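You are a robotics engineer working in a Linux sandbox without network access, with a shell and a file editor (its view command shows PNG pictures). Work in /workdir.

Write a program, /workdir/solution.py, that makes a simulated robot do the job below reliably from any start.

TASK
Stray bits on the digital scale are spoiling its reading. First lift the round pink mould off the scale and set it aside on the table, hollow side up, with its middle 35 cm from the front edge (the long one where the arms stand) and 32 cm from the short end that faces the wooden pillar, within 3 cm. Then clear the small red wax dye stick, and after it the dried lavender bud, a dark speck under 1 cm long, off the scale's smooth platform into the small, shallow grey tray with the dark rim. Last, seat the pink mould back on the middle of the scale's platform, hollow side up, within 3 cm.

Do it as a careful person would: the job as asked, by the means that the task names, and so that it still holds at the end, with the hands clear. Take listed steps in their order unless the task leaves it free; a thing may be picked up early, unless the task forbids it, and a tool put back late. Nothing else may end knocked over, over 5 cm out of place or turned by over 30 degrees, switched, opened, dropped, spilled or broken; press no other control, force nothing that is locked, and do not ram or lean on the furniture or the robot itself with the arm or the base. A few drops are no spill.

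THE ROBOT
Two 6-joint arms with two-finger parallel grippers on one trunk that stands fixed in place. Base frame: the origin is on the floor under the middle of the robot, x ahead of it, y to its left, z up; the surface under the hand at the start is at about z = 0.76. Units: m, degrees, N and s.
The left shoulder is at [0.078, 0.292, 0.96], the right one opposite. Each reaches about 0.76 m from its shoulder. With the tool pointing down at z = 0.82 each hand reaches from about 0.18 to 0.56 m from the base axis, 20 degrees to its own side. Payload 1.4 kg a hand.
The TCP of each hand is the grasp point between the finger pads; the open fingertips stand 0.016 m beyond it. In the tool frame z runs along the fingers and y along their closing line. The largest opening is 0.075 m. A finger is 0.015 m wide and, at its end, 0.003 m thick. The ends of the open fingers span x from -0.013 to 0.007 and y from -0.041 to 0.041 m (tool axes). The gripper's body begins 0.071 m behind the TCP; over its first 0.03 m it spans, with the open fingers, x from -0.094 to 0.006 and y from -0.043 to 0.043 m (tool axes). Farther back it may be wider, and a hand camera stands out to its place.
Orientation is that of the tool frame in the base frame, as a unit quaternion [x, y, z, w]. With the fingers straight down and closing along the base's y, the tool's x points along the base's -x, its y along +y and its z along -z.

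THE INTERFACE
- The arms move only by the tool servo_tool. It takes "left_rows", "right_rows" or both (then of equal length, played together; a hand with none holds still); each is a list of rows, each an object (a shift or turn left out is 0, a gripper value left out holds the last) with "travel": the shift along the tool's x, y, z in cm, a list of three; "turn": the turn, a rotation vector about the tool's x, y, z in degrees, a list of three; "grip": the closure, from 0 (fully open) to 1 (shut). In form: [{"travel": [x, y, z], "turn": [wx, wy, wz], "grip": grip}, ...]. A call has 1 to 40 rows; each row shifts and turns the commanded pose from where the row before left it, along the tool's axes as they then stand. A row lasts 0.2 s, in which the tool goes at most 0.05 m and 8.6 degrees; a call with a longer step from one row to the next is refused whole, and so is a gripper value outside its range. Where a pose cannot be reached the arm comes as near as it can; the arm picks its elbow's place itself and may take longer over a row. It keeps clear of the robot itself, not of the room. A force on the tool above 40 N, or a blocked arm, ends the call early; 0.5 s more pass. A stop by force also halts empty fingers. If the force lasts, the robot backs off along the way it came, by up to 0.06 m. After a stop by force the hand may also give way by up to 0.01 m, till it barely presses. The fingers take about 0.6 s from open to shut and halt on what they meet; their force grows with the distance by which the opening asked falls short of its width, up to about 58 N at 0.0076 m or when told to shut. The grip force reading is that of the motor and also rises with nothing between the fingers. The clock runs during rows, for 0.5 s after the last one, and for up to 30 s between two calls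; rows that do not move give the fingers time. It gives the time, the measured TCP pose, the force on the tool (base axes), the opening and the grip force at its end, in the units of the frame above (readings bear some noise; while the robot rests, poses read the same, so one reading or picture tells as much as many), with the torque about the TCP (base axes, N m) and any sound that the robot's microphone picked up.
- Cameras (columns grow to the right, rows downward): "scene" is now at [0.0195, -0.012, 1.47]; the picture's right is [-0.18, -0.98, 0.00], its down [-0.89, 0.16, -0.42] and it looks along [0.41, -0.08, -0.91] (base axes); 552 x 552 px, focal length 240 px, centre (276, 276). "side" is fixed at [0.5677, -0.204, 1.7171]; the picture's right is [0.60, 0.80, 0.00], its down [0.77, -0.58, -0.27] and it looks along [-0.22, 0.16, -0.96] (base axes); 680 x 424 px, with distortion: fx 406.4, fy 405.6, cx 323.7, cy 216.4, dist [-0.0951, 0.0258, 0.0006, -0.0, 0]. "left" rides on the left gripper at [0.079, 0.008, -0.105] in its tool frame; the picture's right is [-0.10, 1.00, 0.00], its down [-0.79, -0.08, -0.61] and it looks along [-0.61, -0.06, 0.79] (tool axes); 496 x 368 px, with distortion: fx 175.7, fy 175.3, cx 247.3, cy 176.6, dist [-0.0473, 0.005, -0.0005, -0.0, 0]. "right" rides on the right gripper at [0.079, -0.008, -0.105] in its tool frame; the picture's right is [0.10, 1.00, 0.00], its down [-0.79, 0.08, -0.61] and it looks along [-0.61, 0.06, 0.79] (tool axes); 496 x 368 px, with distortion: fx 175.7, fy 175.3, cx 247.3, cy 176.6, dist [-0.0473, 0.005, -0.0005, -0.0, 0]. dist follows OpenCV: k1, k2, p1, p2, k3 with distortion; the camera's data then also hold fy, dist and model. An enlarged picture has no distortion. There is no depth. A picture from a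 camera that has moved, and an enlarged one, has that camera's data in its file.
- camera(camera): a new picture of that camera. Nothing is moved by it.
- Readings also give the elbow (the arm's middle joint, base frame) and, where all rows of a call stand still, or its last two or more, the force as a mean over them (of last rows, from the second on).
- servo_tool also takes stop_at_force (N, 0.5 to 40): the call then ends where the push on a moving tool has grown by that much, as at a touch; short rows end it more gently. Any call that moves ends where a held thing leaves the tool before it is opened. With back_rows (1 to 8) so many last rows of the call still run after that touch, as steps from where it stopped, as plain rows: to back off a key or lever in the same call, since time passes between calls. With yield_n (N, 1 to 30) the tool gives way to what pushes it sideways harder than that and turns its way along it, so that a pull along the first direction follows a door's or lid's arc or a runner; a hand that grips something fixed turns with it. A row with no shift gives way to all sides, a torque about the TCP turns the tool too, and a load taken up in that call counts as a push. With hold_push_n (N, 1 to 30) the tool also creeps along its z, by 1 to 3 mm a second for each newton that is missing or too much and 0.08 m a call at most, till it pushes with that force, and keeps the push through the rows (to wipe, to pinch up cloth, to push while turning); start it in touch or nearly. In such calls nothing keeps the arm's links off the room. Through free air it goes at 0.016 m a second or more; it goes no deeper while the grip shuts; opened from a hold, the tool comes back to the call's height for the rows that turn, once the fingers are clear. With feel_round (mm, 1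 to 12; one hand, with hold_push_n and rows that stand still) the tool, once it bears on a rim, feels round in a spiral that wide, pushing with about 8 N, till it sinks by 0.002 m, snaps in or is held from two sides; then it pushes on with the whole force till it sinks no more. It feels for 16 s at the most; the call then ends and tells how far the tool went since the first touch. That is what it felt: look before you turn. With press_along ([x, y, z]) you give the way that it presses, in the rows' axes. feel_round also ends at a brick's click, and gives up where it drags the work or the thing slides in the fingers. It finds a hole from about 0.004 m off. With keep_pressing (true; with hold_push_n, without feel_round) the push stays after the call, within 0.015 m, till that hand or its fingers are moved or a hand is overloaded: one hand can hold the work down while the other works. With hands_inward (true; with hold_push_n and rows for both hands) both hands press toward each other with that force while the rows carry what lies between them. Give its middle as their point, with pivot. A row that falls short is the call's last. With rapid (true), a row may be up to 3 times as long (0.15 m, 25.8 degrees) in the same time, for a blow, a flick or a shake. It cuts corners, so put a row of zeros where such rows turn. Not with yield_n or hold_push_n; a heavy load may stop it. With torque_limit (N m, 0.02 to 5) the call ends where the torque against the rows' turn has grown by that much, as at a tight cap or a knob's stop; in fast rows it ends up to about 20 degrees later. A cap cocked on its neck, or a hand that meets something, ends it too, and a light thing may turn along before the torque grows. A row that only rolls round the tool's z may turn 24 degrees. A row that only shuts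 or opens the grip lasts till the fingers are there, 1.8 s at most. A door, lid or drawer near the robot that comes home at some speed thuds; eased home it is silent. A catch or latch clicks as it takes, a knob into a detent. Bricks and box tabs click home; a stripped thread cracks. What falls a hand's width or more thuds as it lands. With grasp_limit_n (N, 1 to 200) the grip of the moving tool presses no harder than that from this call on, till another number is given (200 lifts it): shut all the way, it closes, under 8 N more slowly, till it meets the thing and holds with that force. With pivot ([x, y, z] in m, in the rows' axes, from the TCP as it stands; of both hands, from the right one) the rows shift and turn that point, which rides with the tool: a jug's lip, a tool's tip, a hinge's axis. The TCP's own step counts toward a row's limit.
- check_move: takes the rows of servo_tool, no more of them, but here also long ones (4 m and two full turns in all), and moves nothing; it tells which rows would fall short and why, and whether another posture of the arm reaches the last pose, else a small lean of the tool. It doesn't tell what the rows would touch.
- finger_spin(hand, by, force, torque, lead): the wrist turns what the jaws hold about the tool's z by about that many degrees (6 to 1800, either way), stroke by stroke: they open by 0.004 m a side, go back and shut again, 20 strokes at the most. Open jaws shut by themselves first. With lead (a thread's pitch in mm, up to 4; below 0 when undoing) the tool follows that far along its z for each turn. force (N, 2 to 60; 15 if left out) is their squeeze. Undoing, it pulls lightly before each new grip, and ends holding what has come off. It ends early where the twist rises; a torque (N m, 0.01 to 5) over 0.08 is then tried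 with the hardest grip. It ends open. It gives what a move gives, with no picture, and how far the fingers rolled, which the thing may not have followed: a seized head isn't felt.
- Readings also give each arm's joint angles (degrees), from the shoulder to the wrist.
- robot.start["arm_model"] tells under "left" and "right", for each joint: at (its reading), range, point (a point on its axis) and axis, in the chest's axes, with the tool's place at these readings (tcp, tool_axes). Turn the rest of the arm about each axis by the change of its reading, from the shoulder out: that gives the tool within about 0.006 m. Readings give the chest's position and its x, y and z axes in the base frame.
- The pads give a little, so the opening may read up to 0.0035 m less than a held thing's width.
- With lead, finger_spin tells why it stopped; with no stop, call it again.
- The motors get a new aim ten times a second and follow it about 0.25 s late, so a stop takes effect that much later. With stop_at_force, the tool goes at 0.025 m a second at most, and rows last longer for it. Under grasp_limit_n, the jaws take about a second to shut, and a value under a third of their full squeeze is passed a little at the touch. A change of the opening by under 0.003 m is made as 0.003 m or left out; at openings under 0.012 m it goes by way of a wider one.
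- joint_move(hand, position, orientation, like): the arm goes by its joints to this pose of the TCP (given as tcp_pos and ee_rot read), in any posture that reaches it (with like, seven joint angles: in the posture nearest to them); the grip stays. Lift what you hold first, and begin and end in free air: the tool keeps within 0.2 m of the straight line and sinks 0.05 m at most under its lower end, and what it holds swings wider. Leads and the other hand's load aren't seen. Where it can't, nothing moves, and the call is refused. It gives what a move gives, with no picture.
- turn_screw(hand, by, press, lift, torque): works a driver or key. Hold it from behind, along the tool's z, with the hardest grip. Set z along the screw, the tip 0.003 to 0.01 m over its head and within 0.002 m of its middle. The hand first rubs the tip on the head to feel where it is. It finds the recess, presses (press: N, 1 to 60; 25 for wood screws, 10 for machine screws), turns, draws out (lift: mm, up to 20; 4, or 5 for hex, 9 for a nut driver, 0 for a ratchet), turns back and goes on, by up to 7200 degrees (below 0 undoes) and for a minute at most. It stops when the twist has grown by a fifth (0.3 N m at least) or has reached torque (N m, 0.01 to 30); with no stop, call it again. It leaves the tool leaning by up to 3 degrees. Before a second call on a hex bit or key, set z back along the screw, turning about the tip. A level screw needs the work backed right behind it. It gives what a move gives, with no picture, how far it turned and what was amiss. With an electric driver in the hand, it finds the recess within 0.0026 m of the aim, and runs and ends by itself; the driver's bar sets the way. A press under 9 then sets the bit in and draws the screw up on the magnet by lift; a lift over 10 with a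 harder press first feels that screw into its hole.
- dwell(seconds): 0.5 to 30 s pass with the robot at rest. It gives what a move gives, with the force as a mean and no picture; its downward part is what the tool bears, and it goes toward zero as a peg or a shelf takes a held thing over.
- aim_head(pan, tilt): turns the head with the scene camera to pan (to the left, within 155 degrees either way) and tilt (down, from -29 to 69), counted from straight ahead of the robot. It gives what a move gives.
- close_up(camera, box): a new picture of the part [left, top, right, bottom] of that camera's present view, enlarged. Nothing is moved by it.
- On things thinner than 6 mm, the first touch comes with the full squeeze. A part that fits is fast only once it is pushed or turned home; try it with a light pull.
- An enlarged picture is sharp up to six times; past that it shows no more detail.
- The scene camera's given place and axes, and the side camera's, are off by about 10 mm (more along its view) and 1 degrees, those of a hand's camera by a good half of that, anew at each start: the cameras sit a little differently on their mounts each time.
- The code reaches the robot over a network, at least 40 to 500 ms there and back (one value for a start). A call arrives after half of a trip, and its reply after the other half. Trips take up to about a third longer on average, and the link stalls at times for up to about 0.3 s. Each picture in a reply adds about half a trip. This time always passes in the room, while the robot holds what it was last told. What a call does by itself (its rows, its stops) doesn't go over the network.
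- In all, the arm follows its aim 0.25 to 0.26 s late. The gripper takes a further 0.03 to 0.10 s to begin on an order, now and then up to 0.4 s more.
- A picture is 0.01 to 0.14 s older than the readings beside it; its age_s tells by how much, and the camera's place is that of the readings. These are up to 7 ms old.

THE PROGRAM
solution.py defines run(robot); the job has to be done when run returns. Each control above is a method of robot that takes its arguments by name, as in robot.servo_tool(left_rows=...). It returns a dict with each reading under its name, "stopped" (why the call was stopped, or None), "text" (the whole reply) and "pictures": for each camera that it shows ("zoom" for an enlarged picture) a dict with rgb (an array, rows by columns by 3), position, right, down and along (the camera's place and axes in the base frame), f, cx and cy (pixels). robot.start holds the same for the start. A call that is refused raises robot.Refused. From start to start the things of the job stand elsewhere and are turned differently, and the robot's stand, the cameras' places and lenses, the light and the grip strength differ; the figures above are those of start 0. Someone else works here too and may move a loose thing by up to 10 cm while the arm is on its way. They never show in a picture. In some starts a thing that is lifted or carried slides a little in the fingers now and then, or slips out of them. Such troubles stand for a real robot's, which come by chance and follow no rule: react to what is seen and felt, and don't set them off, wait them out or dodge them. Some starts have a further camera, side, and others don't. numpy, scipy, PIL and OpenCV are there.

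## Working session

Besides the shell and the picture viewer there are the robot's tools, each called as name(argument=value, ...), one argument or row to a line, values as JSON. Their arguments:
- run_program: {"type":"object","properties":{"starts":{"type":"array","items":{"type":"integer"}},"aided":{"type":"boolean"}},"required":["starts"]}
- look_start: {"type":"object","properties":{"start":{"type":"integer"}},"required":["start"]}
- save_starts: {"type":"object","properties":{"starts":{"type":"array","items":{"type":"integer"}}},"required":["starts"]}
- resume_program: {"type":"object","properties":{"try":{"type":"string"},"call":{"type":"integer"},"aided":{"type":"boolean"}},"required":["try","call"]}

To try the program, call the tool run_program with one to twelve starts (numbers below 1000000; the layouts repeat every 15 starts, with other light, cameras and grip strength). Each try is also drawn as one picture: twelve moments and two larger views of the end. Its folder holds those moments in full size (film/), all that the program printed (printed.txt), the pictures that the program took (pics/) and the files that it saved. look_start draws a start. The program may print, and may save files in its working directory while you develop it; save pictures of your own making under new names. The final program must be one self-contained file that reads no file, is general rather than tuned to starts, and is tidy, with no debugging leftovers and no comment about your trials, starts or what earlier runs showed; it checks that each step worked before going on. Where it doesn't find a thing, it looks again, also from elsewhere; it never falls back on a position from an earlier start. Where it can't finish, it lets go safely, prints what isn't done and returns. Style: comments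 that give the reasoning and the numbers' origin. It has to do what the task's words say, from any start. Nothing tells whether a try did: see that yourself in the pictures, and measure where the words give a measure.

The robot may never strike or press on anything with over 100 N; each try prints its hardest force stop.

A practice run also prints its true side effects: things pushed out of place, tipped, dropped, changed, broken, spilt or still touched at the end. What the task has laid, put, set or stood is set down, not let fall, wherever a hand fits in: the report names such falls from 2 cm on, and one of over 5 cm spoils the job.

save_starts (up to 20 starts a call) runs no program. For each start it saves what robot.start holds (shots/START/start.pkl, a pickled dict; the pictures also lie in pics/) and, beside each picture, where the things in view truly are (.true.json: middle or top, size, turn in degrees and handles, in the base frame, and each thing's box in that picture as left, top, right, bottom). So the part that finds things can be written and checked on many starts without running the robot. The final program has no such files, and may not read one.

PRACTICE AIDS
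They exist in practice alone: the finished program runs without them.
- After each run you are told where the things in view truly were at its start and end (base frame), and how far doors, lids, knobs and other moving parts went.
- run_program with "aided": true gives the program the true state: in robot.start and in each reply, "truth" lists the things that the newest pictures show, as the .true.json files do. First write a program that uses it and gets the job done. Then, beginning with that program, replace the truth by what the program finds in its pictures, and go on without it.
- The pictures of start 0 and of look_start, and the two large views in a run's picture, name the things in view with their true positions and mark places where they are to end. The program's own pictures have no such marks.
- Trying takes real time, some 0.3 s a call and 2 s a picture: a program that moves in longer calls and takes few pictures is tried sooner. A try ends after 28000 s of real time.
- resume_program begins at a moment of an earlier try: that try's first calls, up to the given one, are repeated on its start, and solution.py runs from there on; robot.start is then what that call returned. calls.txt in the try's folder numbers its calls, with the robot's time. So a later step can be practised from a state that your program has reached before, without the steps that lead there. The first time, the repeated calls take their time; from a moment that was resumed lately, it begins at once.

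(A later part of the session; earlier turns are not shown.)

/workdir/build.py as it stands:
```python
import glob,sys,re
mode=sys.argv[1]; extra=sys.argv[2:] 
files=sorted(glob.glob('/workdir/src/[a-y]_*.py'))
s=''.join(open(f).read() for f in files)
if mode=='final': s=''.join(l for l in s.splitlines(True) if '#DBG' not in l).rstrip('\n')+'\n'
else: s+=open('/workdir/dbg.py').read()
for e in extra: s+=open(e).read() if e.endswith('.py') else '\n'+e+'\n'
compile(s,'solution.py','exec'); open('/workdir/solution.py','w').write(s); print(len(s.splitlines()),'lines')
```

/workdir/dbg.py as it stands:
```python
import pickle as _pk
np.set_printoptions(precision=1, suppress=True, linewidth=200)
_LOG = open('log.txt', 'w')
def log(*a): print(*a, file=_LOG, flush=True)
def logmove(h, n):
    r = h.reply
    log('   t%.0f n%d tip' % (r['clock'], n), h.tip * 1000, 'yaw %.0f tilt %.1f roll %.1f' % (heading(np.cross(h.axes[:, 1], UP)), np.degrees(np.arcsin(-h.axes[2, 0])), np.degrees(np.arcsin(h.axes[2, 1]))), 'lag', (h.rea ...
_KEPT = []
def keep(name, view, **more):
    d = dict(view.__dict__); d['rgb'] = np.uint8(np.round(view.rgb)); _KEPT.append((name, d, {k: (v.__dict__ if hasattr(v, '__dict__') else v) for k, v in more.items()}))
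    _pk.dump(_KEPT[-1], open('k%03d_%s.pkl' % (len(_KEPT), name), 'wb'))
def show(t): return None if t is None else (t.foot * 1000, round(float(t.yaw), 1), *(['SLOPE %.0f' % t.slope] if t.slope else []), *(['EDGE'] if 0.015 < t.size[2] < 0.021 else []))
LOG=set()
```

run_program(
  starts=[42,43,44,45,46,47,48,49,50,51,52,53],
  aided=false,
)

```text
start 42: the program ran to its end; ended at 247 s after 172 calls; force stops 0; side effects: none; picture: runs/024_start42/film.png
truly, at the start (base frame, m): seven-petal silicone mould middle [0.4, 0.058, 0.812], turned -90.0 degrees; white desk top top [0.39, -0.3, 0.76], turned -90.0 degrees; wax dye stick middle [0.425, -0.037, 0.807], turned -90.0 degrees; small weighing tray top [0.379, -0.19, 0.763], turned -20.0 degrees; scale platform top [0.4, 0.018, 0.801], turned -90.0 degrees; tare button middle [0.35, -0.096, 0.783], slid to -0.0 (shut 0.0, open 0.002); small weighing tray middle [0.379, -0.19, 0.766], turned -20.0 degrees; scale power button middle [0.456, -0.095, 0.784], slid to -0.0 (shut 0.0, open 0.002); digital scale middle [0.4, 0.002, 0.78], turned 0.0 degrees; wax blossom middle [0.485, 0.561, 0.767], turned -95.0 degrees; wax pumpkin middle [0.482, 0.599, 0.771], turned -102.0 degrees; wax rose middle [0.55, 0.315, 0.775], turned -90.0 degrees; wax star middle [0.536, 0.556, 0.765], turned -93.0 degrees; wax daisy middle [0.486, 0.641, 0.765], turned -84.0 degrees; wax medallion middle [0.537, 0.61, 0.766], turned -99.0 degrees; lockable drawer middle [0.344, -0.117, 0.64], slid to 0.0 (shut 0.0, open 0.33)
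truly, at the end (base frame, m): seven-petal silicone mould middle [0.402, 0.02, 0.812], turned -93.0 degrees; white desk top top [0.39, -0.3, 0.76], turned -90.0 degrees; wax dye stick middle [0.38, -0.187, 0.77], turned -18.0 degrees; small weighing tray top [0.376, -0.19, 0.763], turned -18.0 degrees; dried lavender bud middle [0.366, -0.164, 0.765], turned -107.0 degrees; scale platform top [0.4, 0.018, 0.801], turned -90.0 degrees; wax blossom middle [0.485, 0.561, 0.767], turned -95.0 degrees; wax pumpkin middle [0.482, 0.599, 0.771], turned -102.0 degrees; wax star middle [0.536, 0.556, 0.765], turned -93.0 degrees; wax daisy middle [0.486, 0.641, 0.765], turned -84.0 degrees; small weighing tray middle [0.376, -0.19, 0.766], turned -18.0 degrees; wax rose middle [0.55, 0.315, 0.775], turned -90.0 degrees; wax medallion middle [0.537, 0.61, 0.766], turned -99.0 degrees; wax leaf middle [0.486, 0.688, 0.765], turned -103.0 degrees; small wax daisy middle [0.529, 0.649, 0.765], turned -96.0 degrees; wax bear middle [0.588, 0.562, 0.77], turned -79.0 degrees
truly, parts that move: tare button slides from 0 (shut) to 2 (open) mm: -0 at the start, -0 to -0 on the way, -0 at the end; scale power button slides from 0 (shut) to 2 (open) mm: -0 at the start, -0 to -0 on the way, -0 at the end; lockable drawer slides from 0 (shut) to 330 (open) mm: 0 at the start, 0 to 0 on the way, 0 at the end; blue hand fan rotor turns from 0 (shut) to 360 (open) degrees: 0 at the start, 0 to 0 on the way, 0 at the end; blue hand fan button slides from 0 (shut) to 2 (open) mm: -0 at the start, -0 to -0 on the way, -0 at the end; black hand fan rotor turns from 0 (shut) to 360 (open) degrees: 0 at the start, 0 to 0 on the way, 0 at the end
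All is done.

start 43: the program ran to its end; ended at 297 s after 177 calls; force stops 0; side effects: none; picture: runs/024_start43/film.png
truly, at the start (base frame, m): seven-petal silicone mould middle [0.4, 0.108, 0.812], turned -90.0 degrees; white desk top top [0.39, -0.25, 0.76], turned -90.0 degrees; wax dye stick middle [0.425, 0.013, 0.807], turned -90.0 degrees; small weighing tray top [0.43, -0.27, 0.763], turned -118.0 degrees; scale platform top [0.4, 0.068, 0.801], turned -90.0 degrees; digital scale middle [0.4, 0.052, 0.78], turned 0.0 degrees; tare button middle [0.35, -0.046, 0.783], slid to -0.0 (shut 0.0, open 0.002); small weighing tray middle [0.43, -0.27, 0.766], turned -118.0 degrees; scale power button middle [0.456, -0.045, 0.784], slid to -0.0 (shut 0.0, open 0.002); blue hand fan rotor middle [0.659, -0.215, 0.803], turned to 0.0 degrees (shut 0.0, open 360.0); steel tray middle [0.625, 0.185, 0.769], turned -90.0 degrees; blue hand fan middle [0.661, -0.254, 0.792], turned -87.0 degrees; wax rose middle [0.55, 0.365, 0.775], turned -90.0 degrees; large fresh five-petal wax flower middle [0.65, 0.235, 0.778], turned -90.0 degrees; five-petal silicone mould middle [0.65, 0.235, 0.777], turned -90.0 degrees; black hand fan rotor middle [0.712, -0.209, 0.844], turned to 0.0 degrees (shut 0.0, open 360.0)
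truly, at the end (base frame, m): seven-petal silicone mould middle [0.401, 0.067, 0.812], turned -92.0 degrees; white desk top top [0.39, -0.25, 0.76], turned -90.0 degrees; wax dye stick middle [0.434, -0.27, 0.77], turned -107.0 degrees; small weighing tray top [0.425, -0.276, 0.763], turned -118.0 degrees; dried lavender bud middle [0.435, -0.3, 0.765], turned 153.0 degrees; scale platform top [0.4, 0.068, 0.801], turned -90.0 degrees; wax blossom middle [0.485, 0.611, 0.767], turned -95.0 degrees; wax rose middle [0.55, 0.365, 0.775], turned -90.0 degrees; small weighing tray middle [0.425, -0.276, 0.766], turned -118.0 degrees; wax pumpkin middle [0.482, 0.649, 0.771], turned -102.0 degrees; wax star middle [0.536, 0.606, 0.765], turned -93.0 degrees; wax daisy middle [0.486, 0.691, 0.765], turned -84.0 degrees; wax medallion middle [0.537, 0.66, 0.766], turned -99.0 degrees; wax bear middle [0.588, 0.612, 0.77], turned -79.0 degrees; small wax daisy middle [0.529, 0.699, 0.765], turned -96.0 degrees; wax leaf middle [0.486, 0.738, 0.765], turned -103.0 degrees
truly, parts that move: tare button slides from 0 (shut) to 2 (open) mm: -0 at the start, -0 to -0 on the way, -0 at the end; scale power button slides from 0 (shut) to 2 (open) mm: -0 at the start, -0 to -0 on the way, -0 at the end; blue hand fan rotor turns from 0 (shut) to 360 (open) degrees: 0 at the start, 0 to 0 on the way, 0 at the end; black hand fan rotor turns from 0 (shut) to 360 (open) degrees: 0 at the start, 0 to 0 on the way, 0 at the end; lockable drawer slides from 0 (shut) to 330 (open) mm: 0 at the start, 0 to 0 on the way, 0 at the end; black hand fan button slides from 0 (shut) to 2 (open) mm: -0 at the start, -0 to -0 on the way, -0 at the end; blue hand fan button slides from 0 (shut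) to 2 (open) mm: -0 at the start, -0 to -0 on the way, -0 at the end
All is done.

start 44: the program ran to its end; ended at 257 s after 175 calls; force stops 0; side effects: none; picture: runs/024_start44/film.png
truly, at the start (base frame, m): seven-petal silicone mould middle [0.4, 0.108, 0.812], turned -90.0 degrees; white desk top top [0.39, -0.25, 0.76], turned -90.0 degrees; wax dye stick middle [0.425, 0.013, 0.807], turned -90.0 degrees; small weighing tray top [0.38, -0.216, 0.763], turned -122.0 degrees; scale platform top [0.4, 0.068, 0.801], turned -90.0 degrees; tare button middle [0.35, -0.046, 0.783], slid to -0.0 (shut 0.0, open 0.002); small weighing tray middle [0.38, -0.216, 0.766], turned -122.0 degrees; scale power button middle [0.456, -0.045, 0.784], slid to -0.0 (shut 0.0, open 0.002); digital scale middle [0.4, 0.052, 0.78], turned 0.0 degrees; wax blossom middle [0.485, 0.611, 0.767], turned -95.0 degrees; lockable drawer middle [0.344, -0.067, 0.64], slid to 0.0 (shut 0.0, open 0.33); wax rose middle [0.55, 0.365, 0.775], turned -90.0 degrees; wax pumpkin middle [0.482, 0.649, 0.771], turned -102.0 degrees; wax star middle [0.536, 0.606, 0.765], turned -93.0 degrees; wax daisy middle [0.486, 0.691, 0.765], turned -84.0 degrees; wax medallion middle [0.537, 0.66, 0.766], turned -99.0 degrees
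truly, at the end (base frame, m): seven-petal silicone mould middle [0.405, 0.071, 0.812], turned -92.0 degrees; white desk top top [0.39, -0.25, 0.76], turned -90.0 degrees; wax dye stick middle [0.389, -0.223, 0.77], turned -120.0 degrees; small weighing tray top [0.38, -0.219, 0.763], turned -120.0 degrees; dried lavender bud middle [0.344, -0.206, 0.765], turned 152.0 degrees; scale platform top [0.4, 0.068, 0.801], turned -90.0 degrees; wax rose middle [0.55, 0.365, 0.775], turned -90.0 degrees; wax pumpkin middle [0.482, 0.649, 0.771], turned -102.0 degrees; small weighing tray middle [0.38, -0.219, 0.766], turned -120.0 degrees; wax star middle [0.536, 0.606, 0.765], turned -93.0 degrees; wax daisy middle [0.486, 0.691, 0.765], turned -84.0 degrees; wax medallion middle [0.537, 0.66, 0.766], turned -99.0 degrees; wax bear middle [0.588, 0.612, 0.77], turned -79.0 degrees; small wax daisy middle [0.529, 0.699, 0.765], turned -96.0 degrees; wax leaf middle [0.486, 0.738, 0.765], turned -103.0 degrees; drawer key middle [0.671, 0.415, 0.762], turned -70.0 degrees
truly, parts that move: tare button slides from 0 (shut) to 2 (open) mm: -0 at the start, -0 to -0 on the way, -0 at the end; scale power button slides from 0 (shut) to 2 (open) mm: -0 at the start, -0 to -0 on the way, -0 at the end; lockable drawer slides from 0 (shut) to 330 (open) mm: 0 at the start, 0 to 0 on the way, 0 at the end; blue hand fan rotor turns from 0 (shut) to 360 (open) degrees: 0 at the start, 0 to 0 on the way, 0 at the end; blue hand fan button slides from 0 (shut) to 2 (open) mm: -0 at the start, -0 to -0 on the way, -0 at the end; black hand fan rotor turns from 0 (shut) to 360 (open) degrees: 0 at the start, 0 to 0 on the way, 0 at the end
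All is done.

start 45: the program ran to its end; ended at 310 s after 184 calls; force stops 0; side effects: none; picture: runs/024_start45/film.png
truly, at the start (base frame, m): seven-petal silicone mould middle [0.4, 0.158, 0.812], turned -90.0 degrees; white desk top top [0.39, -0.2, 0.76], turned -90.0 degrees; wax dye stick middle [0.425, 0.063, 0.807], turned -90.0 degrees; small weighing tray top [0.415, -0.13, 0.763], turned -131.0 degrees; scale platform top [0.4, 0.118, 0.801], turned -90.0 degrees; small weighing tray middle [0.415, -0.13, 0.766], turned -131.0 degrees; tare button middle [0.35, 0.004, 0.783], slid to -0.0 (shut 0.0, open 0.002); scale power button middle [0.456, 0.005, 0.784], slid to -0.0 (shut 0.0, open 0.002); digital scale middle [0.4, 0.102, 0.78], turned 0.0 degrees; lockable drawer middle [0.344, -0.017, 0.64], slid to 0.0 (shut 0.0, open 0.33); blue hand fan middle [0.661, -0.204, 0.792], turned -87.0 degrees; black hand fan rotor middle [0.712, -0.159, 0.844], turned to 0.0 degrees (shut 0.0, open 360.0); black hand fan middle [0.701, -0.208, 0.831], turned -103.0 degrees; stick box middle [0.659, -0.277, 0.775], turned -90.0 degrees; modelling tool middle [0.669, -0.029, 0.77], turned -84.0 degrees; slotted basket middle [0.681, -0.238, 0.795], turned -90.0 degrees
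truly, at the end (base frame, m): seven-petal silicone mould middle [0.406, 0.12, 0.812], turned -92.0 degrees; white desk top top [0.39, -0.2, 0.76], turned -90.0 degrees; wax dye stick middle [0.415, -0.138, 0.77], turned -121.0 degrees; small weighing tray top [0.416, -0.133, 0.763], turned -130.0 degrees; dried lavender bud middle [0.405, -0.102, 0.765], turned -41.0 degrees; scale platform top [0.401, 0.118, 0.801], turned -90.0 degrees; wax rose middle [0.55, 0.415, 0.775], turned -90.0 degrees; wax blossom middle [0.485, 0.661, 0.767], turned -95.0 degrees; wax pumpkin middle [0.482, 0.699, 0.771], turned -102.0 degrees; wax star middle [0.536, 0.656, 0.765], turned -93.0 degrees; digital scale middle [0.401, 0.103, 0.78], turned 0.0 degrees; wax daisy middle [0.486, 0.741, 0.765], turned -84.0 degrees; wax medallion middle [0.537, 0.71, 0.766], turned -99.0 degrees; wax bear middle [0.588, 0.662, 0.77], turned -79.0 degrees; drawer key middle [0.672, 0.465, 0.762], turned -70.0 degrees; large fresh five-petal wax flower middle [0.65, 0.285, 0.778], turned -90.0 degrees
truly, parts that move: tare button slides from 0 (shut) to 2 (open) mm: -0 at the start, -0 to -0 on the way, -0 at the end; scale power button slides from 0 (shut) to 2 (open) mm: -0 at the start, -0 to -0 on the way, -0 at the end; lockable drawer slides from 0 (shut) to 330 (open) mm: 0 at the start, 0 to 0 on the way, 0 at the end; black hand fan rotor turns from 0 (shut) to 360 (open) degrees: 0 at the start, 0 to 0 on the way, 0 at the end; black hand fan button slides from 0 (shut) to 2 (open) mm: -0 at the start, -0 to -0 on the way, -0 at the end
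All is done.

start 46: the program ran to its end; ended at 243 s after 174 calls; force stops 0; side effects: none; picture: runs/024_start46/film.png
truly, at the start (base frame, m): seven-petal silicone mould middle [0.35, 0.108, 0.812], turned -90.0 degrees; white desk top top [0.34, -0.25, 0.76], turned -90.0 degrees; wax dye stick middle [0.375, 0.013, 0.807], turned -90.0 degrees; small weighing tray top [0.258, -0.11, 0.763], turned -86.0 degrees; scale platform top [0.35, 0.068, 0.801], turned -90.0 degrees; digital scale middle [0.35, 0.052, 0.78], turned 0.0 degrees; tare button middle [0.3, -0.046, 0.783], slid to -0.0 (shut 0.0, open 0.002); small weighing tray middle [0.258, -0.11, 0.766], turned -86.0 degrees; scale power button middle [0.406, -0.045, 0.784], slid to -0.0 (shut 0.0, open 0.002); steel tray middle [0.575, 0.185, 0.769], turned -90.0 degrees; wax rose middle [0.5, 0.365, 0.775], turned -90.0 degrees; large fresh five-petal wax flower middle [0.6, 0.235, 0.778], turned -90.0 degrees; five-petal silicone mould middle [0.6, 0.235, 0.777], turned -90.0 degrees; blue hand fan middle [0.611, -0.254, 0.792], turned -87.0 degrees; modelling tool middle [0.619, -0.079, 0.77], turned -84.0 degrees; black hand fan rotor middle [0.662, -0.209, 0.844], turned to 0.0 degrees (shut 0.0, open 360.0)
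truly, at the end (base frame, m): seven-petal silicone mould middle [0.353, 0.069, 0.812], turned -89.0 degrees; white desk top top [0.34, -0.25, 0.76], turned -90.0 degrees; wax dye stick middle [0.265, -0.103, 0.77], turned -84.0 degrees; small weighing tray top [0.261, -0.113, 0.763], turned -85.0 degrees; dried lavender bud middle [0.282, -0.13, 0.765], turned -88.0 degrees; scale platform top [0.35, 0.068, 0.801], turned -90.0 degrees; wax rose middle [0.5, 0.365, 0.775], turned -90.0 degrees; wax blossom middle [0.435, 0.611, 0.767], turned -95.0 degrees; wax pumpkin middle [0.432, 0.649, 0.771], turned -102.0 degrees; wax star middle [0.486, 0.606, 0.765], turned -93.0 degrees; wax daisy middle [0.436, 0.691, 0.765], turned -84.0 degrees; wax medallion middle [0.487, 0.66, 0.766], turned -99.0 degrees; wax bear middle [0.538, 0.612, 0.77], turned -79.0 degrees; wax peony middle [0.536, 0.653, 0.77], turned -110.0 degrees; small wax daisy middle [0.479, 0.699, 0.765], turned -96.0 degrees; drawer key middle [0.621, 0.415, 0.762], turned -70.0 degrees
truly, parts that move: tare button slides from 0 (shut) to 2 (open) mm: -0 at the start, -0 to -0 on the way, -0 at the end; scale power button slides from 0 (shut) to 2 (open) mm: -0 at the start, -0 to -0 on the way, -0 at the end; black hand fan rotor turns from 0 (shut) to 360 (open) degrees: 0 at the start, 0 to 0 on the way, 0 at the end
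All is done.

start 47: the program ran to its end; ended at 286 s after 179 calls; force stops 0; side effects: none; picture: runs/024_start47/film.png
truly, at the start (base frame, m): seven-petal silicone mould middle [0.4, 0.158, 0.812], turned -90.0 degrees; white desk top top [0.39, -0.2, 0.76], turned -90.0 degrees; wax dye stick middle [0.425, 0.063, 0.807], turned -90.0 degrees; small weighing tray top [0.483, -0.177, 0.763], turned -145.0 degrees; scale platform top [0.4, 0.118, 0.801], turned -90.0 degrees; tare button middle [0.35, 0.004, 0.783], slid to -0.0 (shut 0.0, open 0.002); wax blossom middle [0.485, 0.661, 0.767], turned -95.0 degrees; wax pumpkin middle [0.482, 0.699, 0.771], turned -102.0 degrees; wax rose middle [0.55, 0.415, 0.775], turned -90.0 degrees; wax star middle [0.536, 0.656, 0.765], turned -93.0 degrees; scale power button middle [0.456, 0.005, 0.784], slid to -0.0 (shut 0.0, open 0.002); wax daisy middle [0.486, 0.741, 0.765], turned -84.0 degrees; wax medallion middle [0.537, 0.71, 0.766], turned -99.0 degrees; digital scale middle [0.4, 0.102, 0.78], turned 0.0 degrees; wax bear middle [0.588, 0.662, 0.77], turned -79.0 degrees; small weighing tray middle [0.483, -0.177, 0.766], turned -145.0 degrees
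truly, at the end (base frame, m): seven-petal silicone mould middle [0.404, 0.12, 0.812], turned -127.0 degrees; white desk top top [0.39, -0.2, 0.76], turned -90.0 degrees; wax dye stick middle [0.483, -0.18, 0.77], turned -138.0 degrees; small weighing tray top [0.477, -0.182, 0.763], turned -146.0 degrees; dried lavender bud middle [0.477, -0.21, 0.765], turned 125.0 degrees; scale platform top [0.4, 0.118, 0.801], turned -90.0 degrees; wax rose middle [0.55, 0.415, 0.775], turned -90.0 degrees; wax blossom middle [0.485, 0.661, 0.767], turned -95.0 degrees; wax pumpkin middle [0.482, 0.699, 0.771], turned -102.0 degrees; wax star middle [0.536, 0.656, 0.765], turned -93.0 degrees; digital scale middle [0.4, 0.103, 0.78], turned 0.0 degrees; wax daisy middle [0.486, 0.741, 0.765], turned -84.0 degrees; wax medallion middle [0.537, 0.71, 0.766], turned -99.0 degrees; wax bear middle [0.588, 0.662, 0.77], turned -79.0 degrees; drawer key middle [0.672, 0.465, 0.762], turned -70.0 degrees; large fresh five-petal wax flower middle [0.65, 0.285, 0.778], turned -90.0 degrees
truly, parts that move: tare button slides from 0 (shut) to 2 (open) mm: -0 at the start, -0 to -0 on the way, -0 at the end; scale power button slides from 0 (shut) to 2 (open) mm: -0 at the start, -0 to -0 on the way, -0 at the end; lockable drawer slides from 0 (shut) to 330 (open) mm: 0 at the start, 0 to 0 on the way, 0 at the end; blue hand fan rotor turns from 0 (shut) to 360 (open) degrees: 0 at the start, 0 to 0 on the way, 0 at the end; blue hand fan button slides from 0 (shut) to 2 (open) mm: -0 at the start, -0 to -0 on the way, -0 at the end; black hand fan rotor turns from 0 (shut) to 360 (open) degrees: 0 at the start, 0 to 0 on the way, 0 at the end; black hand fan button slides from 0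 (shut) to 2 (open) mm: -0 at the start, -0 to -0 on the way, -0 at the end
All is done.

start 48: the program ran to its end; ended at 366 s after 201 calls; force stops 0; side effects: none; picture: runs/024_start48/film.png
truly, at the start (base frame, m): seven-petal silicone mould middle [0.35, 0.158, 0.812], turned -90.0 degrees; white desk top top [0.34, -0.2, 0.76], turned -90.0 degrees; wax dye stick middle [0.375, 0.063, 0.807], turned -90.0 degrees; small weighing tray top [0.456, -0.185, 0.763], turned -153.0 degrees; scale platform top [0.35, 0.118, 0.801], turned -90.0 degrees; digital scale middle [0.35, 0.102, 0.78], turned 0.0 degrees; tare button middle [0.3, 0.004, 0.783], slid to -0.0 (shut 0.0, open 0.002); scale power button middle [0.406, 0.005, 0.784], slid to -0.0 (shut 0.0, open 0.002); small weighing tray middle [0.456, -0.185, 0.766], turned -153.0 degrees; blue hand fan rotor middle [0.609, -0.165, 0.803], turned to 0.0 degrees (shut 0.0, open 360.0); blue hand fan middle [0.611, -0.204, 0.792], turned -87.0 degrees; steel tray middle [0.575, 0.235, 0.769], turned -90.0 degrees; black hand fan rotor middle [0.662, -0.159, 0.844], turned to 0.0 degrees (shut 0.0, open 360.0); black hand fan middle [0.651, -0.208, 0.831], turned -103.0 degrees; stick box middle [0.609, -0.277, 0.775], turned -90.0 degrees; modelling tool middle [0.619, -0.029, 0.77], turned -84.0 degrees
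truly, at the end (base frame, m): seven-petal silicone mould middle [0.352, 0.118, 0.812], turned -90.0 degrees; white desk top top [0.34, -0.2, 0.76], turned -90.0 degrees; wax dye stick middle [0.458, -0.194, 0.77], turned -154.0 degrees; small weighing tray top [0.455, -0.187, 0.763], turned -153.0 degrees; dried lavender bud middle [0.447, -0.152, 0.765], turned -152.0 degrees; scale platform top [0.35, 0.118, 0.801], turned -90.0 degrees; wax rose middle [0.5, 0.415, 0.775], turned -90.0 degrees; wax blossom middle [0.435, 0.661, 0.767], turned -95.0 degrees; wax pumpkin middle [0.432, 0.699, 0.771], turned -102.0 degrees; wax star middle [0.486, 0.656, 0.765], turned -93.0 degrees; drawer key middle [0.622, 0.465, 0.762], turned -70.0 degrees; wax bear middle [0.538, 0.662, 0.77], turned -79.0 degrees; wax medallion middle [0.487, 0.71, 0.766], turned -99.0 degrees; wax daisy middle [0.436, 0.741, 0.765], turned -84.0 degrees; large fresh five-petal wax flower middle [0.6, 0.285, 0.778], turned -90.0 degrees; five-petal silicone mould middle [0.6, 0.285, 0.777], turned -90.0 degrees
truly, parts that move: tare button slides from 0 (shut) to 2 (open) mm: -0 at the start, -0 to -0 on the way, -0 at the end; scale power button slides from 0 (shut) to 2 (open) mm: -0 at the start, -0 to -0 on the way, -0 at the end; blue hand fan rotor turns from 0 (shut) to 360 (open) degrees: 0 at the start, 0 to 0 on the way, 0 at the end; black hand fan rotor turns from 0 (shut) to 360 (open) degrees: 0 at the start, 0 to 0 on the way, 0 at the end; black hand fan button slides from 0 (shut) to 2 (open) mm: -0 at the start, -0 to -0 on the way, -0 at the end; blue hand fan button slides from 0 (shut) to 2 (open) mm: -0 at the start, -0 to -0 on the way, -0 at the end
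Looking again, as a move ended early: stopped in row 9 (right hand): the held thing left the tool; the commanded pose is now the measured one.
All is done.

start 49: the program ran to its end; ended at 255 s after 171 calls; force stops 0; side effects: none; picture: runs/024_start49/film.png
truly, at the start (base frame, m): seven-petal silicone mould middle [0.4, 0.058, 0.812], turned -90.0 degrees; white desk top top [0.39, -0.3, 0.76], turned -90.0 degrees; wax dye stick middle [0.425, -0.037, 0.807], turned -90.0 degrees; small weighing tray top [0.299, -0.262, 0.763], turned 137.0 degrees; scale platform top [0.4, 0.018, 0.801], turned -90.0 degrees; small weighing tray middle [0.299, -0.262, 0.766], turned 137.0 degrees; tare button middle [0.35, -0.096, 0.783], slid to -0.0 (shut 0.0, open 0.002); scale power button middle [0.456, -0.095, 0.784], slid to -0.0 (shut 0.0, open 0.002); wax blossom middle [0.485, 0.561, 0.767], turned -95.0 degrees; wax pumpkin middle [0.482, 0.599, 0.771], turned -102.0 degrees; wax rose middle [0.55, 0.315, 0.775], turned -90.0 degrees; digital scale middle [0.4, 0.002, 0.78], turned 0.0 degrees; wax star middle [0.536, 0.556, 0.765], turned -93.0 degrees; wax daisy middle [0.486, 0.641, 0.765], turned -84.0 degrees; wax medallion middle [0.537, 0.61, 0.766], turned -99.0 degrees; lockable drawer middle [0.344, -0.117, 0.64], slid to 0.0 (shut 0.0, open 0.33)
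truly, at the end (base frame, m): seven-petal silicone mould middle [0.401, 0.017, 0.812], turned -92.0 degrees; white desk top top [0.39, -0.3, 0.76], turned -90.0 degrees; wax dye stick middle [0.302, -0.267, 0.77], turned -41.0 degrees; small weighing tray top [0.295, -0.267, 0.763], turned 137.0 degrees; dried lavender bud middle [0.27, -0.265, 0.765], turned 137.0 degrees; scale platform top [0.4, 0.018, 0.801], turned -90.0 degrees; small weighing tray middle [0.295, -0.267, 0.766], turned 137.0 degrees; wax blossom middle [0.485, 0.561, 0.767], turned -95.0 degrees; wax pumpkin middle [0.482, 0.599, 0.771], turned -102.0 degrees; wax star middle [0.536, 0.556, 0.765], turned -93.0 degrees; wax daisy middle [0.486, 0.641, 0.765], turned -84.0 degrees; wax rose middle [0.55, 0.315, 0.775], turned -90.0 degrees; wax medallion middle [0.537, 0.61, 0.766], turned -99.0 degrees; wax leaf middle [0.486, 0.688, 0.765], turned -103.0 degrees; small wax daisy middle [0.529, 0.649, 0.765], turned -96.0 degrees; wax bear middle [0.588, 0.562, 0.77], turned -79.0 degrees
truly, parts that move: tare button slides from 0 (shut) to 2 (open) mm: -0 at the start, -0 to -0 on the way, -0 at the end; scale power button slides from 0 (shut) to 2 (open) mm: -0 at the start, -0 to -0 on the way, -0 at the end; lockable drawer slides from 0 (shut) to 330 (open) mm: 0 at the start, 0 to 0 on the way, 0 at the end; blue hand fan rotor turns from 0 (shut) to 360 (open) degrees: 0 at the start, 0 to 0 on the way, 0 at the end; black hand fan rotor turns from 0 (shut) to 360 (open) degrees: 0 at the start, 0 to 0 on the way, 0 at the end; blue hand fan button slides from 0 (shut) to 2 (open) mm: -0 at the start, -0 to -0 on the way, -0 at the end
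All is done.

start 50: the program ran to its end; ended at 289 s after 174 calls; force stops 0; side effects: none; picture: runs/024_start50/film.png
truly, at the start (base frame, m): seven-petal silicone mould middle [0.4, 0.108, 0.812], turned -90.0 degrees; white desk top top [0.39, -0.25, 0.76], turned -90.0 degrees; wax dye stick middle [0.425, 0.013, 0.807], turned -90.0 degrees; small weighing tray top [0.309, -0.225, 0.763], turned 80.0 degrees; scale platform top [0.4, 0.068, 0.801], turned -90.0 degrees; small weighing tray middle [0.309, -0.225, 0.766], turned 80.0 degrees; tare button middle [0.35, -0.046, 0.783], slid to -0.0 (shut 0.0, open 0.002); scale power button middle [0.456, -0.045, 0.784], slid to -0.0 (shut 0.0, open 0.002); digital scale middle [0.4, 0.052, 0.78], turned 0.0 degrees; wax blossom middle [0.485, 0.611, 0.767], turned -95.0 degrees; wax rose middle [0.55, 0.365, 0.775], turned -90.0 degrees; lockable drawer middle [0.344, -0.067, 0.64], slid to 0.0 (shut 0.0, open 0.33); wax pumpkin middle [0.482, 0.649, 0.771], turned -102.0 degrees; wax star middle [0.536, 0.606, 0.765], turned -93.0 degrees; wax daisy middle [0.486, 0.691, 0.765], turned -84.0 degrees; wax medallion middle [0.537, 0.66, 0.766], turned -99.0 degrees
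truly, at the end (base frame, m): seven-petal silicone mould middle [0.404, 0.071, 0.812], turned -92.0 degrees; white desk top top [0.39, -0.25, 0.76], turned -90.0 degrees; wax dye stick middle [0.314, -0.223, 0.77], turned -99.0 degrees; small weighing tray top [0.306, -0.227, 0.763], turned 80.0 degrees; dried lavender bud middle [0.275, -0.235, 0.765], turned 80.0 degrees; scale platform top [0.4, 0.068, 0.801], turned -90.0 degrees; small weighing tray middle [0.306, -0.227, 0.766], turned 80.0 degrees; wax blossom middle [0.485, 0.611, 0.767], turned -95.0 degrees; wax rose middle [0.55, 0.365, 0.775], turned -90.0 degrees; wax pumpkin middle [0.482, 0.649, 0.771], turned -102.0 degrees; wax star middle [0.536, 0.606, 0.765], turned -93.0 degrees; wax daisy middle [0.486, 0.691, 0.765], turned -84.0 degrees; wax medallion middle [0.537, 0.66, 0.766], turned -99.0 degrees; wax bear middle [0.588, 0.612, 0.77], turned -79.0 degrees; small wax daisy middle [0.529, 0.699, 0.765], turned -96.0 degrees; wax leaf middle [0.486, 0.738, 0.765], turned -103.0 degrees
truly, parts that move: tare button slides from 0 (shut) to 2 (open) mm: -0 at the start, -0 to -0 on the way, -0 at the end; scale power button slides from 0 (shut) to 2 (open) mm: -0 at the start, -0 to -0 on the way, -0 at the end; lockable drawer slides from 0 (shut) to 330 (open) mm: 0 at the start, 0 to 0 on the way, 0 at the end; blue hand fan rotor turns from 0 (shut) to 360 (open) degrees: 0 at the start, 0 to 0 on the way, 0 at the end; black hand fan rotor turns from 0 (shut) to 360 (open) degrees: 0 at the start, 0 to 0 on the way, 0 at the end; blue hand fan button slides from 0 (shut) to 2 (open) mm: -0 at the start, -0 to -0 on the way, -0 at the end
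All is done.

start 51: the program ran to its end; ended at 171 s after 59 calls; force stops 0; side effects: none; picture: runs/024_start51/film.png
truly, at the start (base frame, m): seven-petal silicone mould middle [0.35, 0.158, 0.812], turned -90.0 degrees; white desk top top [0.34, -0.2, 0.76], turned -90.0 degrees; wax dye stick middle [0.375, 0.063, 0.807], turned -90.0 degrees; small weighing tray top [0.381, -0.177, 0.763], turned -140.0 degrees; scale platform top [0.35, 0.118, 0.801], turned -90.0 degrees; tare button middle [0.3, 0.004, 0.783], slid to -0.0 (shut 0.0, open 0.002); digital scale middle [0.35, 0.102, 0.78], turned 0.0 degrees; small weighing tray middle [0.381, -0.177, 0.766], turned -140.0 degrees; scale power button middle [0.406, 0.005, 0.784], slid to -0.0 (shut 0.0, open 0.002); blue hand fan rotor middle [0.609, -0.165, 0.803], turned to 0.0 degrees (shut 0.0, open 360.0); blue hand fan middle [0.611, -0.204, 0.792], turned -87.0 degrees; blue hand fan button middle [0.611, -0.213, 0.808], slid to -0.0 (shut 0.0, open 0.002); modelling tool middle [0.619, -0.029, 0.77], turned -84.0 degrees; steel tray middle [0.575, 0.235, 0.769], turned -90.0 degrees; black hand fan rotor middle [0.662, -0.159, 0.844], turned to 0.0 degrees (shut 0.0, open 360.0); black hand fan button middle [0.652, -0.202, 0.829], slid to -0.0 (shut 0.0, open 0.002)
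truly, at the end (base frame, m): seven-petal silicone mould middle [0.376, 0.143, 0.812], turned -90.0 degrees; white desk top top [0.34, -0.2, 0.76], turned -90.0 degrees; wax dye stick middle [0.375, 0.063, 0.807], turned -90.0 degrees; small weighing tray top [0.381, -0.177, 0.763], turned -140.0 degrees; scale platform top [0.35, 0.118, 0.801], turned -90.0 degrees; wax rose middle [0.5, 0.415, 0.775], turned -90.0 degrees; wax blossom middle [0.435, 0.661, 0.767], turned -95.0 degrees; wax star middle [0.486, 0.656, 0.765], turned -93.0 degrees; small weighing tray middle [0.381, -0.177, 0.766], turned -140.0 degrees; drawer key middle [0.622, 0.465, 0.762], turned -70.0 degrees; wax bear middle [0.538, 0.662, 0.77], turned -79.0 degrees; wax medallion middle [0.487, 0.71, 0.766], turned -99.0 degrees; large fresh five-petal wax flower middle [0.6, 0.285, 0.778], turned -90.0 degrees; five-petal silicone mould middle [0.6, 0.285, 0.777], turned -90.0 degrees; digital scale middle [0.35, 0.102, 0.78], turned 0.0 degrees; wax peony middle [0.536, 0.703, 0.77], turned -110.0 degrees
truly, parts that move: tare button slides from 0 (shut) to 2 (open) mm: -0 at the start, -0 to -0 on the way, -0 at the end; scale power button slides from 0 (shut) to 2 (open) mm: -0 at the start, -0 to -0 on the way, -0 at the end; blue hand fan rotor turns from 0 (shut) to 360 (open) degrees: 0 at the start, 0 to 0 on the way, 0 at the end; blue hand fan button slides from 0 (shut) to 2 (open) mm: -0 at the start, -0 to -0 on the way, -0 at the end; black hand fan rotor turns from 0 (shut) to 360 (open) degrees: 0 at the start, 0 to 0 on the way, 0 at the end; black hand fan button slides from 0 (shut) to 2 (open) mm: -0 at the start, -0 to -0 on the way, -0 at the end
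Looking again, as the arm does not reach the place for the mould.
Looking again, as the arm does not reach the place for the mould.
Looking again, as the arm does not reach the place for the mould.
Looking again, as the arm does not reach the place for the mould.
Looking again, as the arm does not reach the place for the mould.
Looking again, as the arm does not reach the place for the mould.
Looking again, as the arm does not reach the place for the mould.
Looking again, as the arm does not reach the place for the mould.
Giving up, as eight tries were not enough. Not done: set the mould aside; clear the stick into the tray; clear the bud into the tray; seat the mould on the scale; see that stick and bud have stayed in the tray.

start 52: the program ran to its end; ended at 264 s after 176 calls; force stops 0; side effects: none; picture: runs/024_start52/film.png
truly, at the start (base frame, m): seven-petal silicone mould middle [0.4, 0.108, 0.812], turned -90.0 degrees; white desk top top [0.39, -0.25, 0.76], turned -90.0 degrees; wax dye stick middle [0.425, 0.013, 0.807], turned -90.0 degrees; small weighing tray top [0.453, -0.275, 0.763], turned 78.0 degrees; scale platform top [0.4, 0.068, 0.801], turned -90.0 degrees; small weighing tray middle [0.453, -0.275, 0.766], turned 78.0 degrees; tare button middle [0.35, -0.046, 0.783], slid to -0.0 (shut 0.0, open 0.002); scale power button middle [0.456, -0.045, 0.784], slid to -0.0 (shut 0.0, open 0.002); wax rose middle [0.55, 0.365, 0.775], turned -90.0 degrees; blue hand fan rotor middle [0.659, -0.215, 0.803], turned to 0.0 degrees (shut 0.0, open 360.0); blue hand fan button middle [0.662, -0.263, 0.808], slid to -0.0 (shut 0.0, open 0.002); blue hand fan middle [0.661, -0.254, 0.792], turned -87.0 degrees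; digital scale middle [0.4, 0.053, 0.78], turned 0.0 degrees; wax pumpkin middle [0.482, 0.649, 0.771], turned -102.0 degrees; wax star middle [0.536, 0.606, 0.765], turned -93.0 degrees; small five-petal silicone mould middle [0.66, -0.358, 0.798], turned -90.0 degrees
truly, at the end (base frame, m): seven-petal silicone mould middle [0.403, 0.07, 0.812], turned -86.0 degrees; white desk top top [0.39, -0.25, 0.76], turned -90.0 degrees; wax dye stick middle [0.46, -0.275, 0.77], turned -102.0 degrees; small weighing tray top [0.45, -0.281, 0.763], turned 78.0 degrees; dried lavender bud middle [0.418, -0.292, 0.765], turned 170.0 degrees; scale platform top [0.4, 0.068, 0.801], turned -90.0 degrees; wax rose middle [0.55, 0.365, 0.775], turned -90.0 degrees; wax pumpkin middle [0.482, 0.649, 0.771], turned -102.0 degrees; small weighing tray middle [0.45, -0.281, 0.766], turned 78.0 degrees; wax daisy middle [0.486, 0.691, 0.765], turned -84.0 degrees; wax medallion middle [0.536, 0.66, 0.766], turned -99.0 degrees; small wax daisy middle [0.529, 0.699, 0.765], turned -96.0 degrees; wax leaf middle [0.486, 0.738, 0.765], turned -103.0 degrees; drawer key middle [0.671, 0.416, 0.762], turned -70.0 degrees; wax bear middle [0.538, 0.741, 0.772], turned -79.0 degrees; wax leaf middle [0.634, 0.63, 0.765], turned -114.0 degrees
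truly, parts that move: tare button slides from 0 (shut) to 2 (open) mm: -0 at the start, -0 to -0 on the way, -0 at the end; scale power button slides from 0 (shut) to 2 (open) mm: -0 at the start, -0 to -0 on the way, -0 at the end; blue hand fan rotor turns from 0 (shut) to 360 (open) degrees: 0 at the start, 0 to 0 on the way, 0 at the end; blue hand fan button slides from 0 (shut) to 2 (open) mm: -0 at the start, -0 to -0 on the way, -0 at the end; lockable drawer slides from 0 (shut) to 330 (open) mm: 0 at the start, 0 to 0 on the way, 0 at the end; black hand fan rotor turns from 0 (shut) to 360 (open) degrees: 0 at the start, 0 to 0 on the way, 0 at the end; black hand fan button slides from 0 (shut) to 2 (open) mm: -0 at the start, -0 to -0 on the way, -0 at the end
All is done.

start 53: the program ran to its end; ended at 250 s after 173 calls; force stops 0; side effects: none; picture: runs/024_start53/film.png
truly, at the start (base frame, m): seven-petal silicone mould middle [0.45, 0.058, 0.812], turned -90.0 degrees; white desk top top [0.44, -0.3, 0.76], turned -90.0 degrees; wax dye stick middle [0.475, -0.037, 0.807], turned -90.0 degrees; small weighing tray top [0.475, -0.217, 0.763], turned 143.0 degrees; scale platform top [0.45, 0.018, 0.801], turned -90.0 degrees; tare button middle [0.4, -0.096, 0.783], slid to -0.0 (shut 0.0, open 0.002); small weighing tray middle [0.475, -0.217, 0.766], turned 143.0 degrees; scale power button middle [0.506, -0.095, 0.784], slid to -0.0 (shut 0.0, open 0.002); wax blossom middle [0.535, 0.561, 0.767], turned -95.0 degrees; wax pumpkin middle [0.532, 0.599, 0.771], turned -102.0 degrees; digital scale middle [0.45, 0.002, 0.78], turned 0.0 degrees; wax star middle [0.586, 0.556, 0.765], turned -93.0 degrees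; wax daisy middle [0.536, 0.641, 0.765], turned -84.0 degrees; lockable drawer middle [0.394, -0.117, 0.64], slid to 0.0 (shut 0.0, open 0.33); wax medallion middle [0.587, 0.61, 0.766], turned -99.0 degrees; wax rose middle [0.6, 0.315, 0.775], turned -90.0 degrees
truly, at the end (base frame, m): seven-petal silicone mould middle [0.454, 0.021, 0.812], turned -94.0 degrees; white desk top top [0.44, -0.3, 0.76], turned -90.0 degrees; wax dye stick middle [0.479, -0.217, 0.77], turned -36.0 degrees; small weighing tray top [0.473, -0.217, 0.763], turned 142.0 degrees; dried lavender bud middle [0.441, -0.23, 0.765], turned -130.0 degrees; scale platform top [0.45, 0.018, 0.801], turned -90.0 degrees; wax blossom middle [0.535, 0.561, 0.767], turned -95.0 degrees; wax star middle [0.586, 0.556, 0.765], turned -93.0 degrees; wax daisy middle [0.536, 0.641, 0.765], turned -84.0 degrees; wax rose middle [0.6, 0.315, 0.775], turned -90.0 degrees; small weighing tray middle [0.473, -0.217, 0.766], turned 142.0 degrees; wax leaf middle [0.536, 0.688, 0.765], turned -103.0 degrees; drawer lock middle [0.246, -0.12, 0.712], turned to -0.0 degrees (shut 0.0, open 90.0); wax bear middle [0.638, 0.562, 0.77], turned -79.0 degrees; wax peony middle [0.636, 0.603, 0.77], turned -110.0 degrees; wax bear middle [0.588, 0.691, 0.772], turned -79.0 degrees
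truly, parts that move: tare button slides from 0 (shut) to 2 (open) mm: -0 at the start, -0 to -0 on the way, -0 at the end; scale power button slides from 0 (shut) to 2 (open) mm: -0 at the start, -0 to -0 on the way, -0 at the end; lockable drawer slides from 0 (shut) to 330 (open) mm: 0 at the start, 0 to 0 on the way, 0 at the end; drawer lock turns from 0 (shut) to 90 (open) degrees: -0 at the start, -0 to -0 on the way, -0 at the end; blue hand fan rotor turns from 0 (shut) to 360 (open) degrees: 0 at the start, 0 to 0 on the way, 0 at the end; black hand fan rotor turns from 0 (shut) to 360 (open) degrees: 0 at the start, 0 to 0 on the way, 0 at the end
All is done.
```

View /workdir/runs/024_start51/film.png

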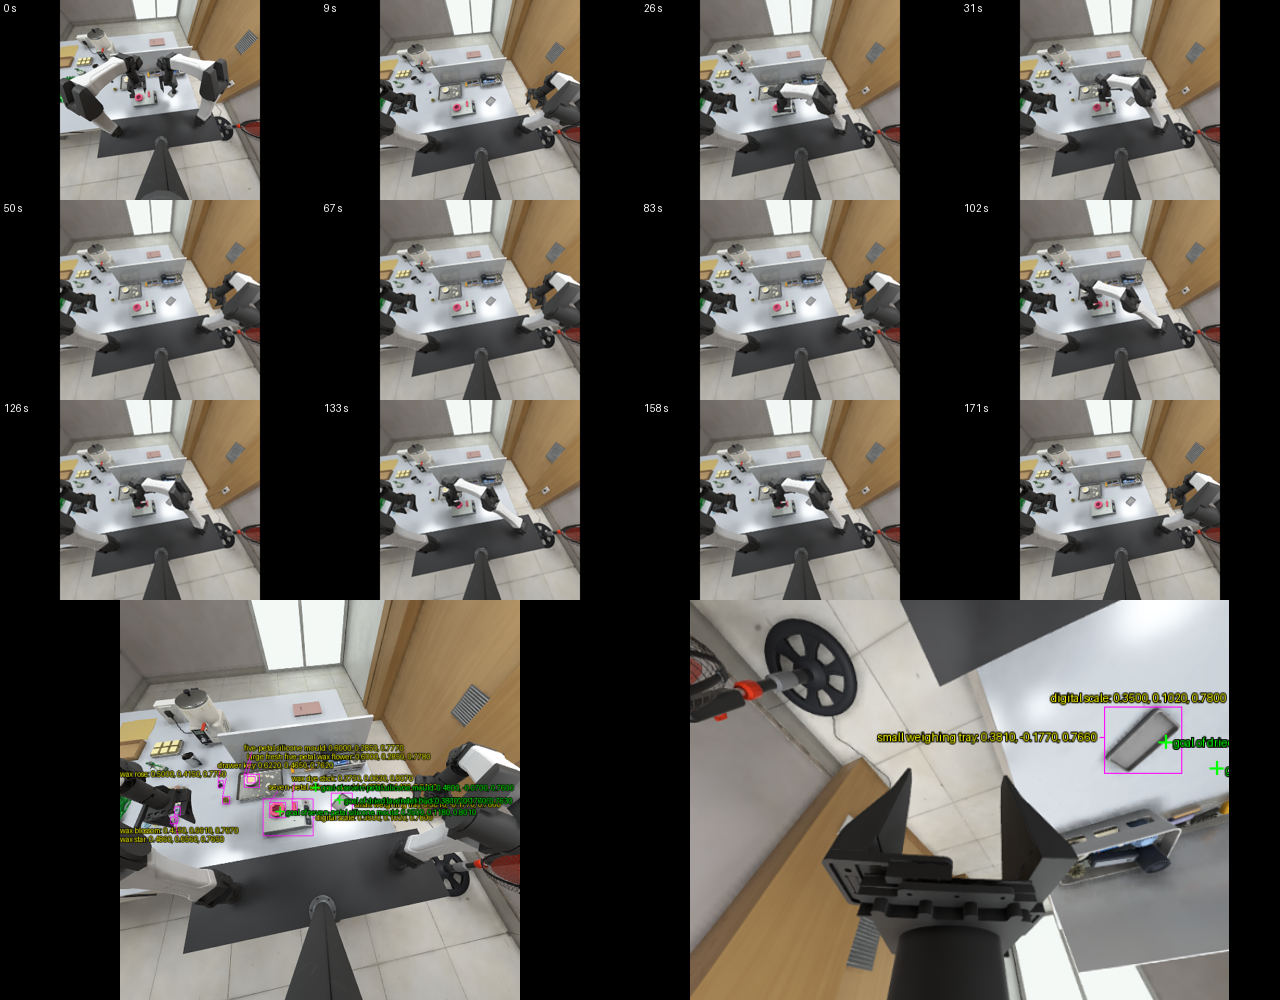

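```bash
cd /workdir && cp solution.py final_024.py && python build.py dev && cat runs/024_start51/calls.txt | cut -c1-150 | head -45; ls runs/024_start51/pics | head -40
```

```text
1802 lines
1 0.2 s camera
2 3.2 s servo_tool
3 6.7 s servo_tool
4 7.9 s aim_head
5 9.0 s dwell
6 9.1 s camera
7 9.2 s close_up
8 10.3 s close_up
9 10.9 s close_up
10 11.4 s close_up
11 17.2 s servo_tool
12 19.6 s servo_tool
13 19.7 s close_up
14 25.7 s servo_tool
15 25.8 s close_up
16 28.0 s servo_tool
17 28.1 s close_up
18 30.6 s servo_tool
19 30.7 s close_up
20 34.1 s servo_tool
21 42.5 s servo_tool
22 42.6 s close_up
23 43.1 s close_up
24 49.8 s servo_tool
25 49.9 s close_up
26 50.4 s close_up
27 59.0 s servo_tool
28 59.1 s close_up
29 59.5 s close_up
30 66.7 s servo_tool
31 66.8 s close_up
32 67.2 s close_up
33 75.6 s servo_tool
34 75.7 s close_up
35 76.2 s close_up
36 83.0 s servo_tool
37 83.3 s close_up
38 83.8 s close_up
39 96.7 s servo_tool
40 98.3 s servo_tool
41 98.4 s close_up
42 101.9 s servo_tool
43 111.0 s servo_tool
44 112.6 s servo_tool
45 112.7 s close_up
000_left.json
000_left.png
000_right.json
000_right.png
000_scene.json
000_scene.png
000_side.json
000_side.png
001_right.json
001_right.png
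007_scene.json
007_scene.png
008_zoom.json
008_zoom.png
009_zoom.json
009_zoom.png
010_zoom.json
010_zoom.png
011_zoom.json
011_zoom.png
015_zoom.json
015_zoom.png
018_zoom.json
018_zoom.png
020_zoom.json
020_zoom.png
022_zoom.json
022_zoom.png
027_zoom.json
027_zoom.png
028_zoom.json
028_zoom.png
031_zoom.json
031_zoom.png
032_zoom.json
032_zoom.png
035_zoom.json
035_zoom.png
036_zoom.json
036_zoom.png
```

run_program(
  starts=[51],
  aided=false,
)

```text
start 51: the program ran to its end; ended at 99 s after 49 calls; force stops 0; side effects: none; picture: runs/025_start51/film.png
truly, at the start (base frame, m): seven-petal silicone mould middle [0.35, 0.158, 0.812], turned -90.0 degrees; white desk top top [0.34, -0.2, 0.76], turned -90.0 degrees; wax dye stick middle [0.375, 0.063, 0.807], turned -90.0 degrees; small weighing tray top [0.381, -0.177, 0.763], turned -140.0 degrees; scale platform top [0.35, 0.118, 0.801], turned -90.0 degrees; tare button middle [0.3, 0.004, 0.783], slid to -0.0 (shut 0.0, open 0.002); digital scale middle [0.35, 0.102, 0.78], turned 0.0 degrees; small weighing tray middle [0.381, -0.177, 0.766], turned -140.0 degrees; scale power button middle [0.406, 0.005, 0.784], slid to -0.0 (shut 0.0, open 0.002); blue hand fan rotor middle [0.609, -0.165, 0.803], turned to 0.0 degrees (shut 0.0, open 360.0); blue hand fan middle [0.611, -0.204, 0.792], turned -87.0 degrees; blue hand fan button middle [0.611, -0.213, 0.808], slid to -0.0 (shut 0.0, open 0.002); modelling tool middle [0.619, -0.029, 0.77], turned -84.0 degrees; steel tray middle [0.575, 0.235, 0.769], turned -90.0 degrees; black hand fan rotor middle [0.662, -0.159, 0.844], turned to 0.0 degrees (shut 0.0, open 360.0); black hand fan button middle [0.652, -0.202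, 0.829], slid to -0.0 (shut 0.0, open 0.002)
truly, at the end (base frame, m): seven-petal silicone mould middle [0.35, 0.158, 0.812], turned -90.0 degrees; white desk top top [0.34, -0.2, 0.76], turned -90.0 degrees; wax dye stick middle [0.375, 0.063, 0.807], turned -90.0 degrees; small weighing tray top [0.381, -0.177, 0.763], turned -140.0 degrees; dried lavender bud middle [0.31, 0.068, 0.802], turned -90.0 degrees; scale platform top [0.35, 0.118, 0.801], turned -90.0 degrees; wax rose middle [0.5, 0.415, 0.775], turned -90.0 degrees; wax blossom middle [0.435, 0.661, 0.767], turned -95.0 degrees; wax star middle [0.486, 0.656, 0.765], turned -93.0 degrees; small weighing tray middle [0.381, -0.177, 0.766], turned -140.0 degrees; drawer key middle [0.622, 0.465, 0.762], turned -70.0 degrees; wax bear middle [0.538, 0.662, 0.77], turned -79.0 degrees; wax medallion middle [0.487, 0.71, 0.766], turned -99.0 degrees; large fresh five-petal wax flower middle [0.6, 0.285, 0.778], turned -90.0 degrees; five-petal silicone mould middle [0.6, 0.285, 0.777], turned -90.0 degrees; digital scale middle [0.35, 0.102, 0.78], turned 0.0 degrees
truly, parts that move: tare button slides from 0 (shut) to 2 (open) mm: -0 at the start, -0 to -0 on the way, -0 at the end; scale power button slides from 0 (shut) to 2 (open) mm: -0 at the start, -0 to -0 on the way, -0 at the end; blue hand fan rotor turns from 0 (shut) to 360 (open) degrees: 0 at the start, 0 to 0 on the way, 0 at the end; blue hand fan button slides from 0 (shut) to 2 (open) mm: -0 at the start, -0 to -0 on the way, -0 at the end; black hand fan rotor turns from 0 (shut) to 360 (open) degrees: 0 at the start, 0 to 0 on the way, 0 at the end; black hand fan button slides from 0 (shut) to 2 (open) mm: -0 at the start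, -0 to -0 on the way, -0 at the end
Looking again, as the arm does not reach the place for the mould.
Looking again, as the arm does not reach the place for the mould.
Looking again, as the arm does not reach the place for the mould.
Looking again, as the arm does not reach the place for the mould.
Looking again, as the arm does not reach the place for the mould.
Looking again, as the arm does not reach the place for the mould.
Looking again, as the arm does not reach the place for the mould.
Looking again, as the arm does not reach the place for the mould.
Giving up, as eight tries were not enough. Not done: set the mould aside; clear the stick into the tray; clear the bud into the tray; seat the mould on the scale; see that stick and bud have stayed in the tray.
```

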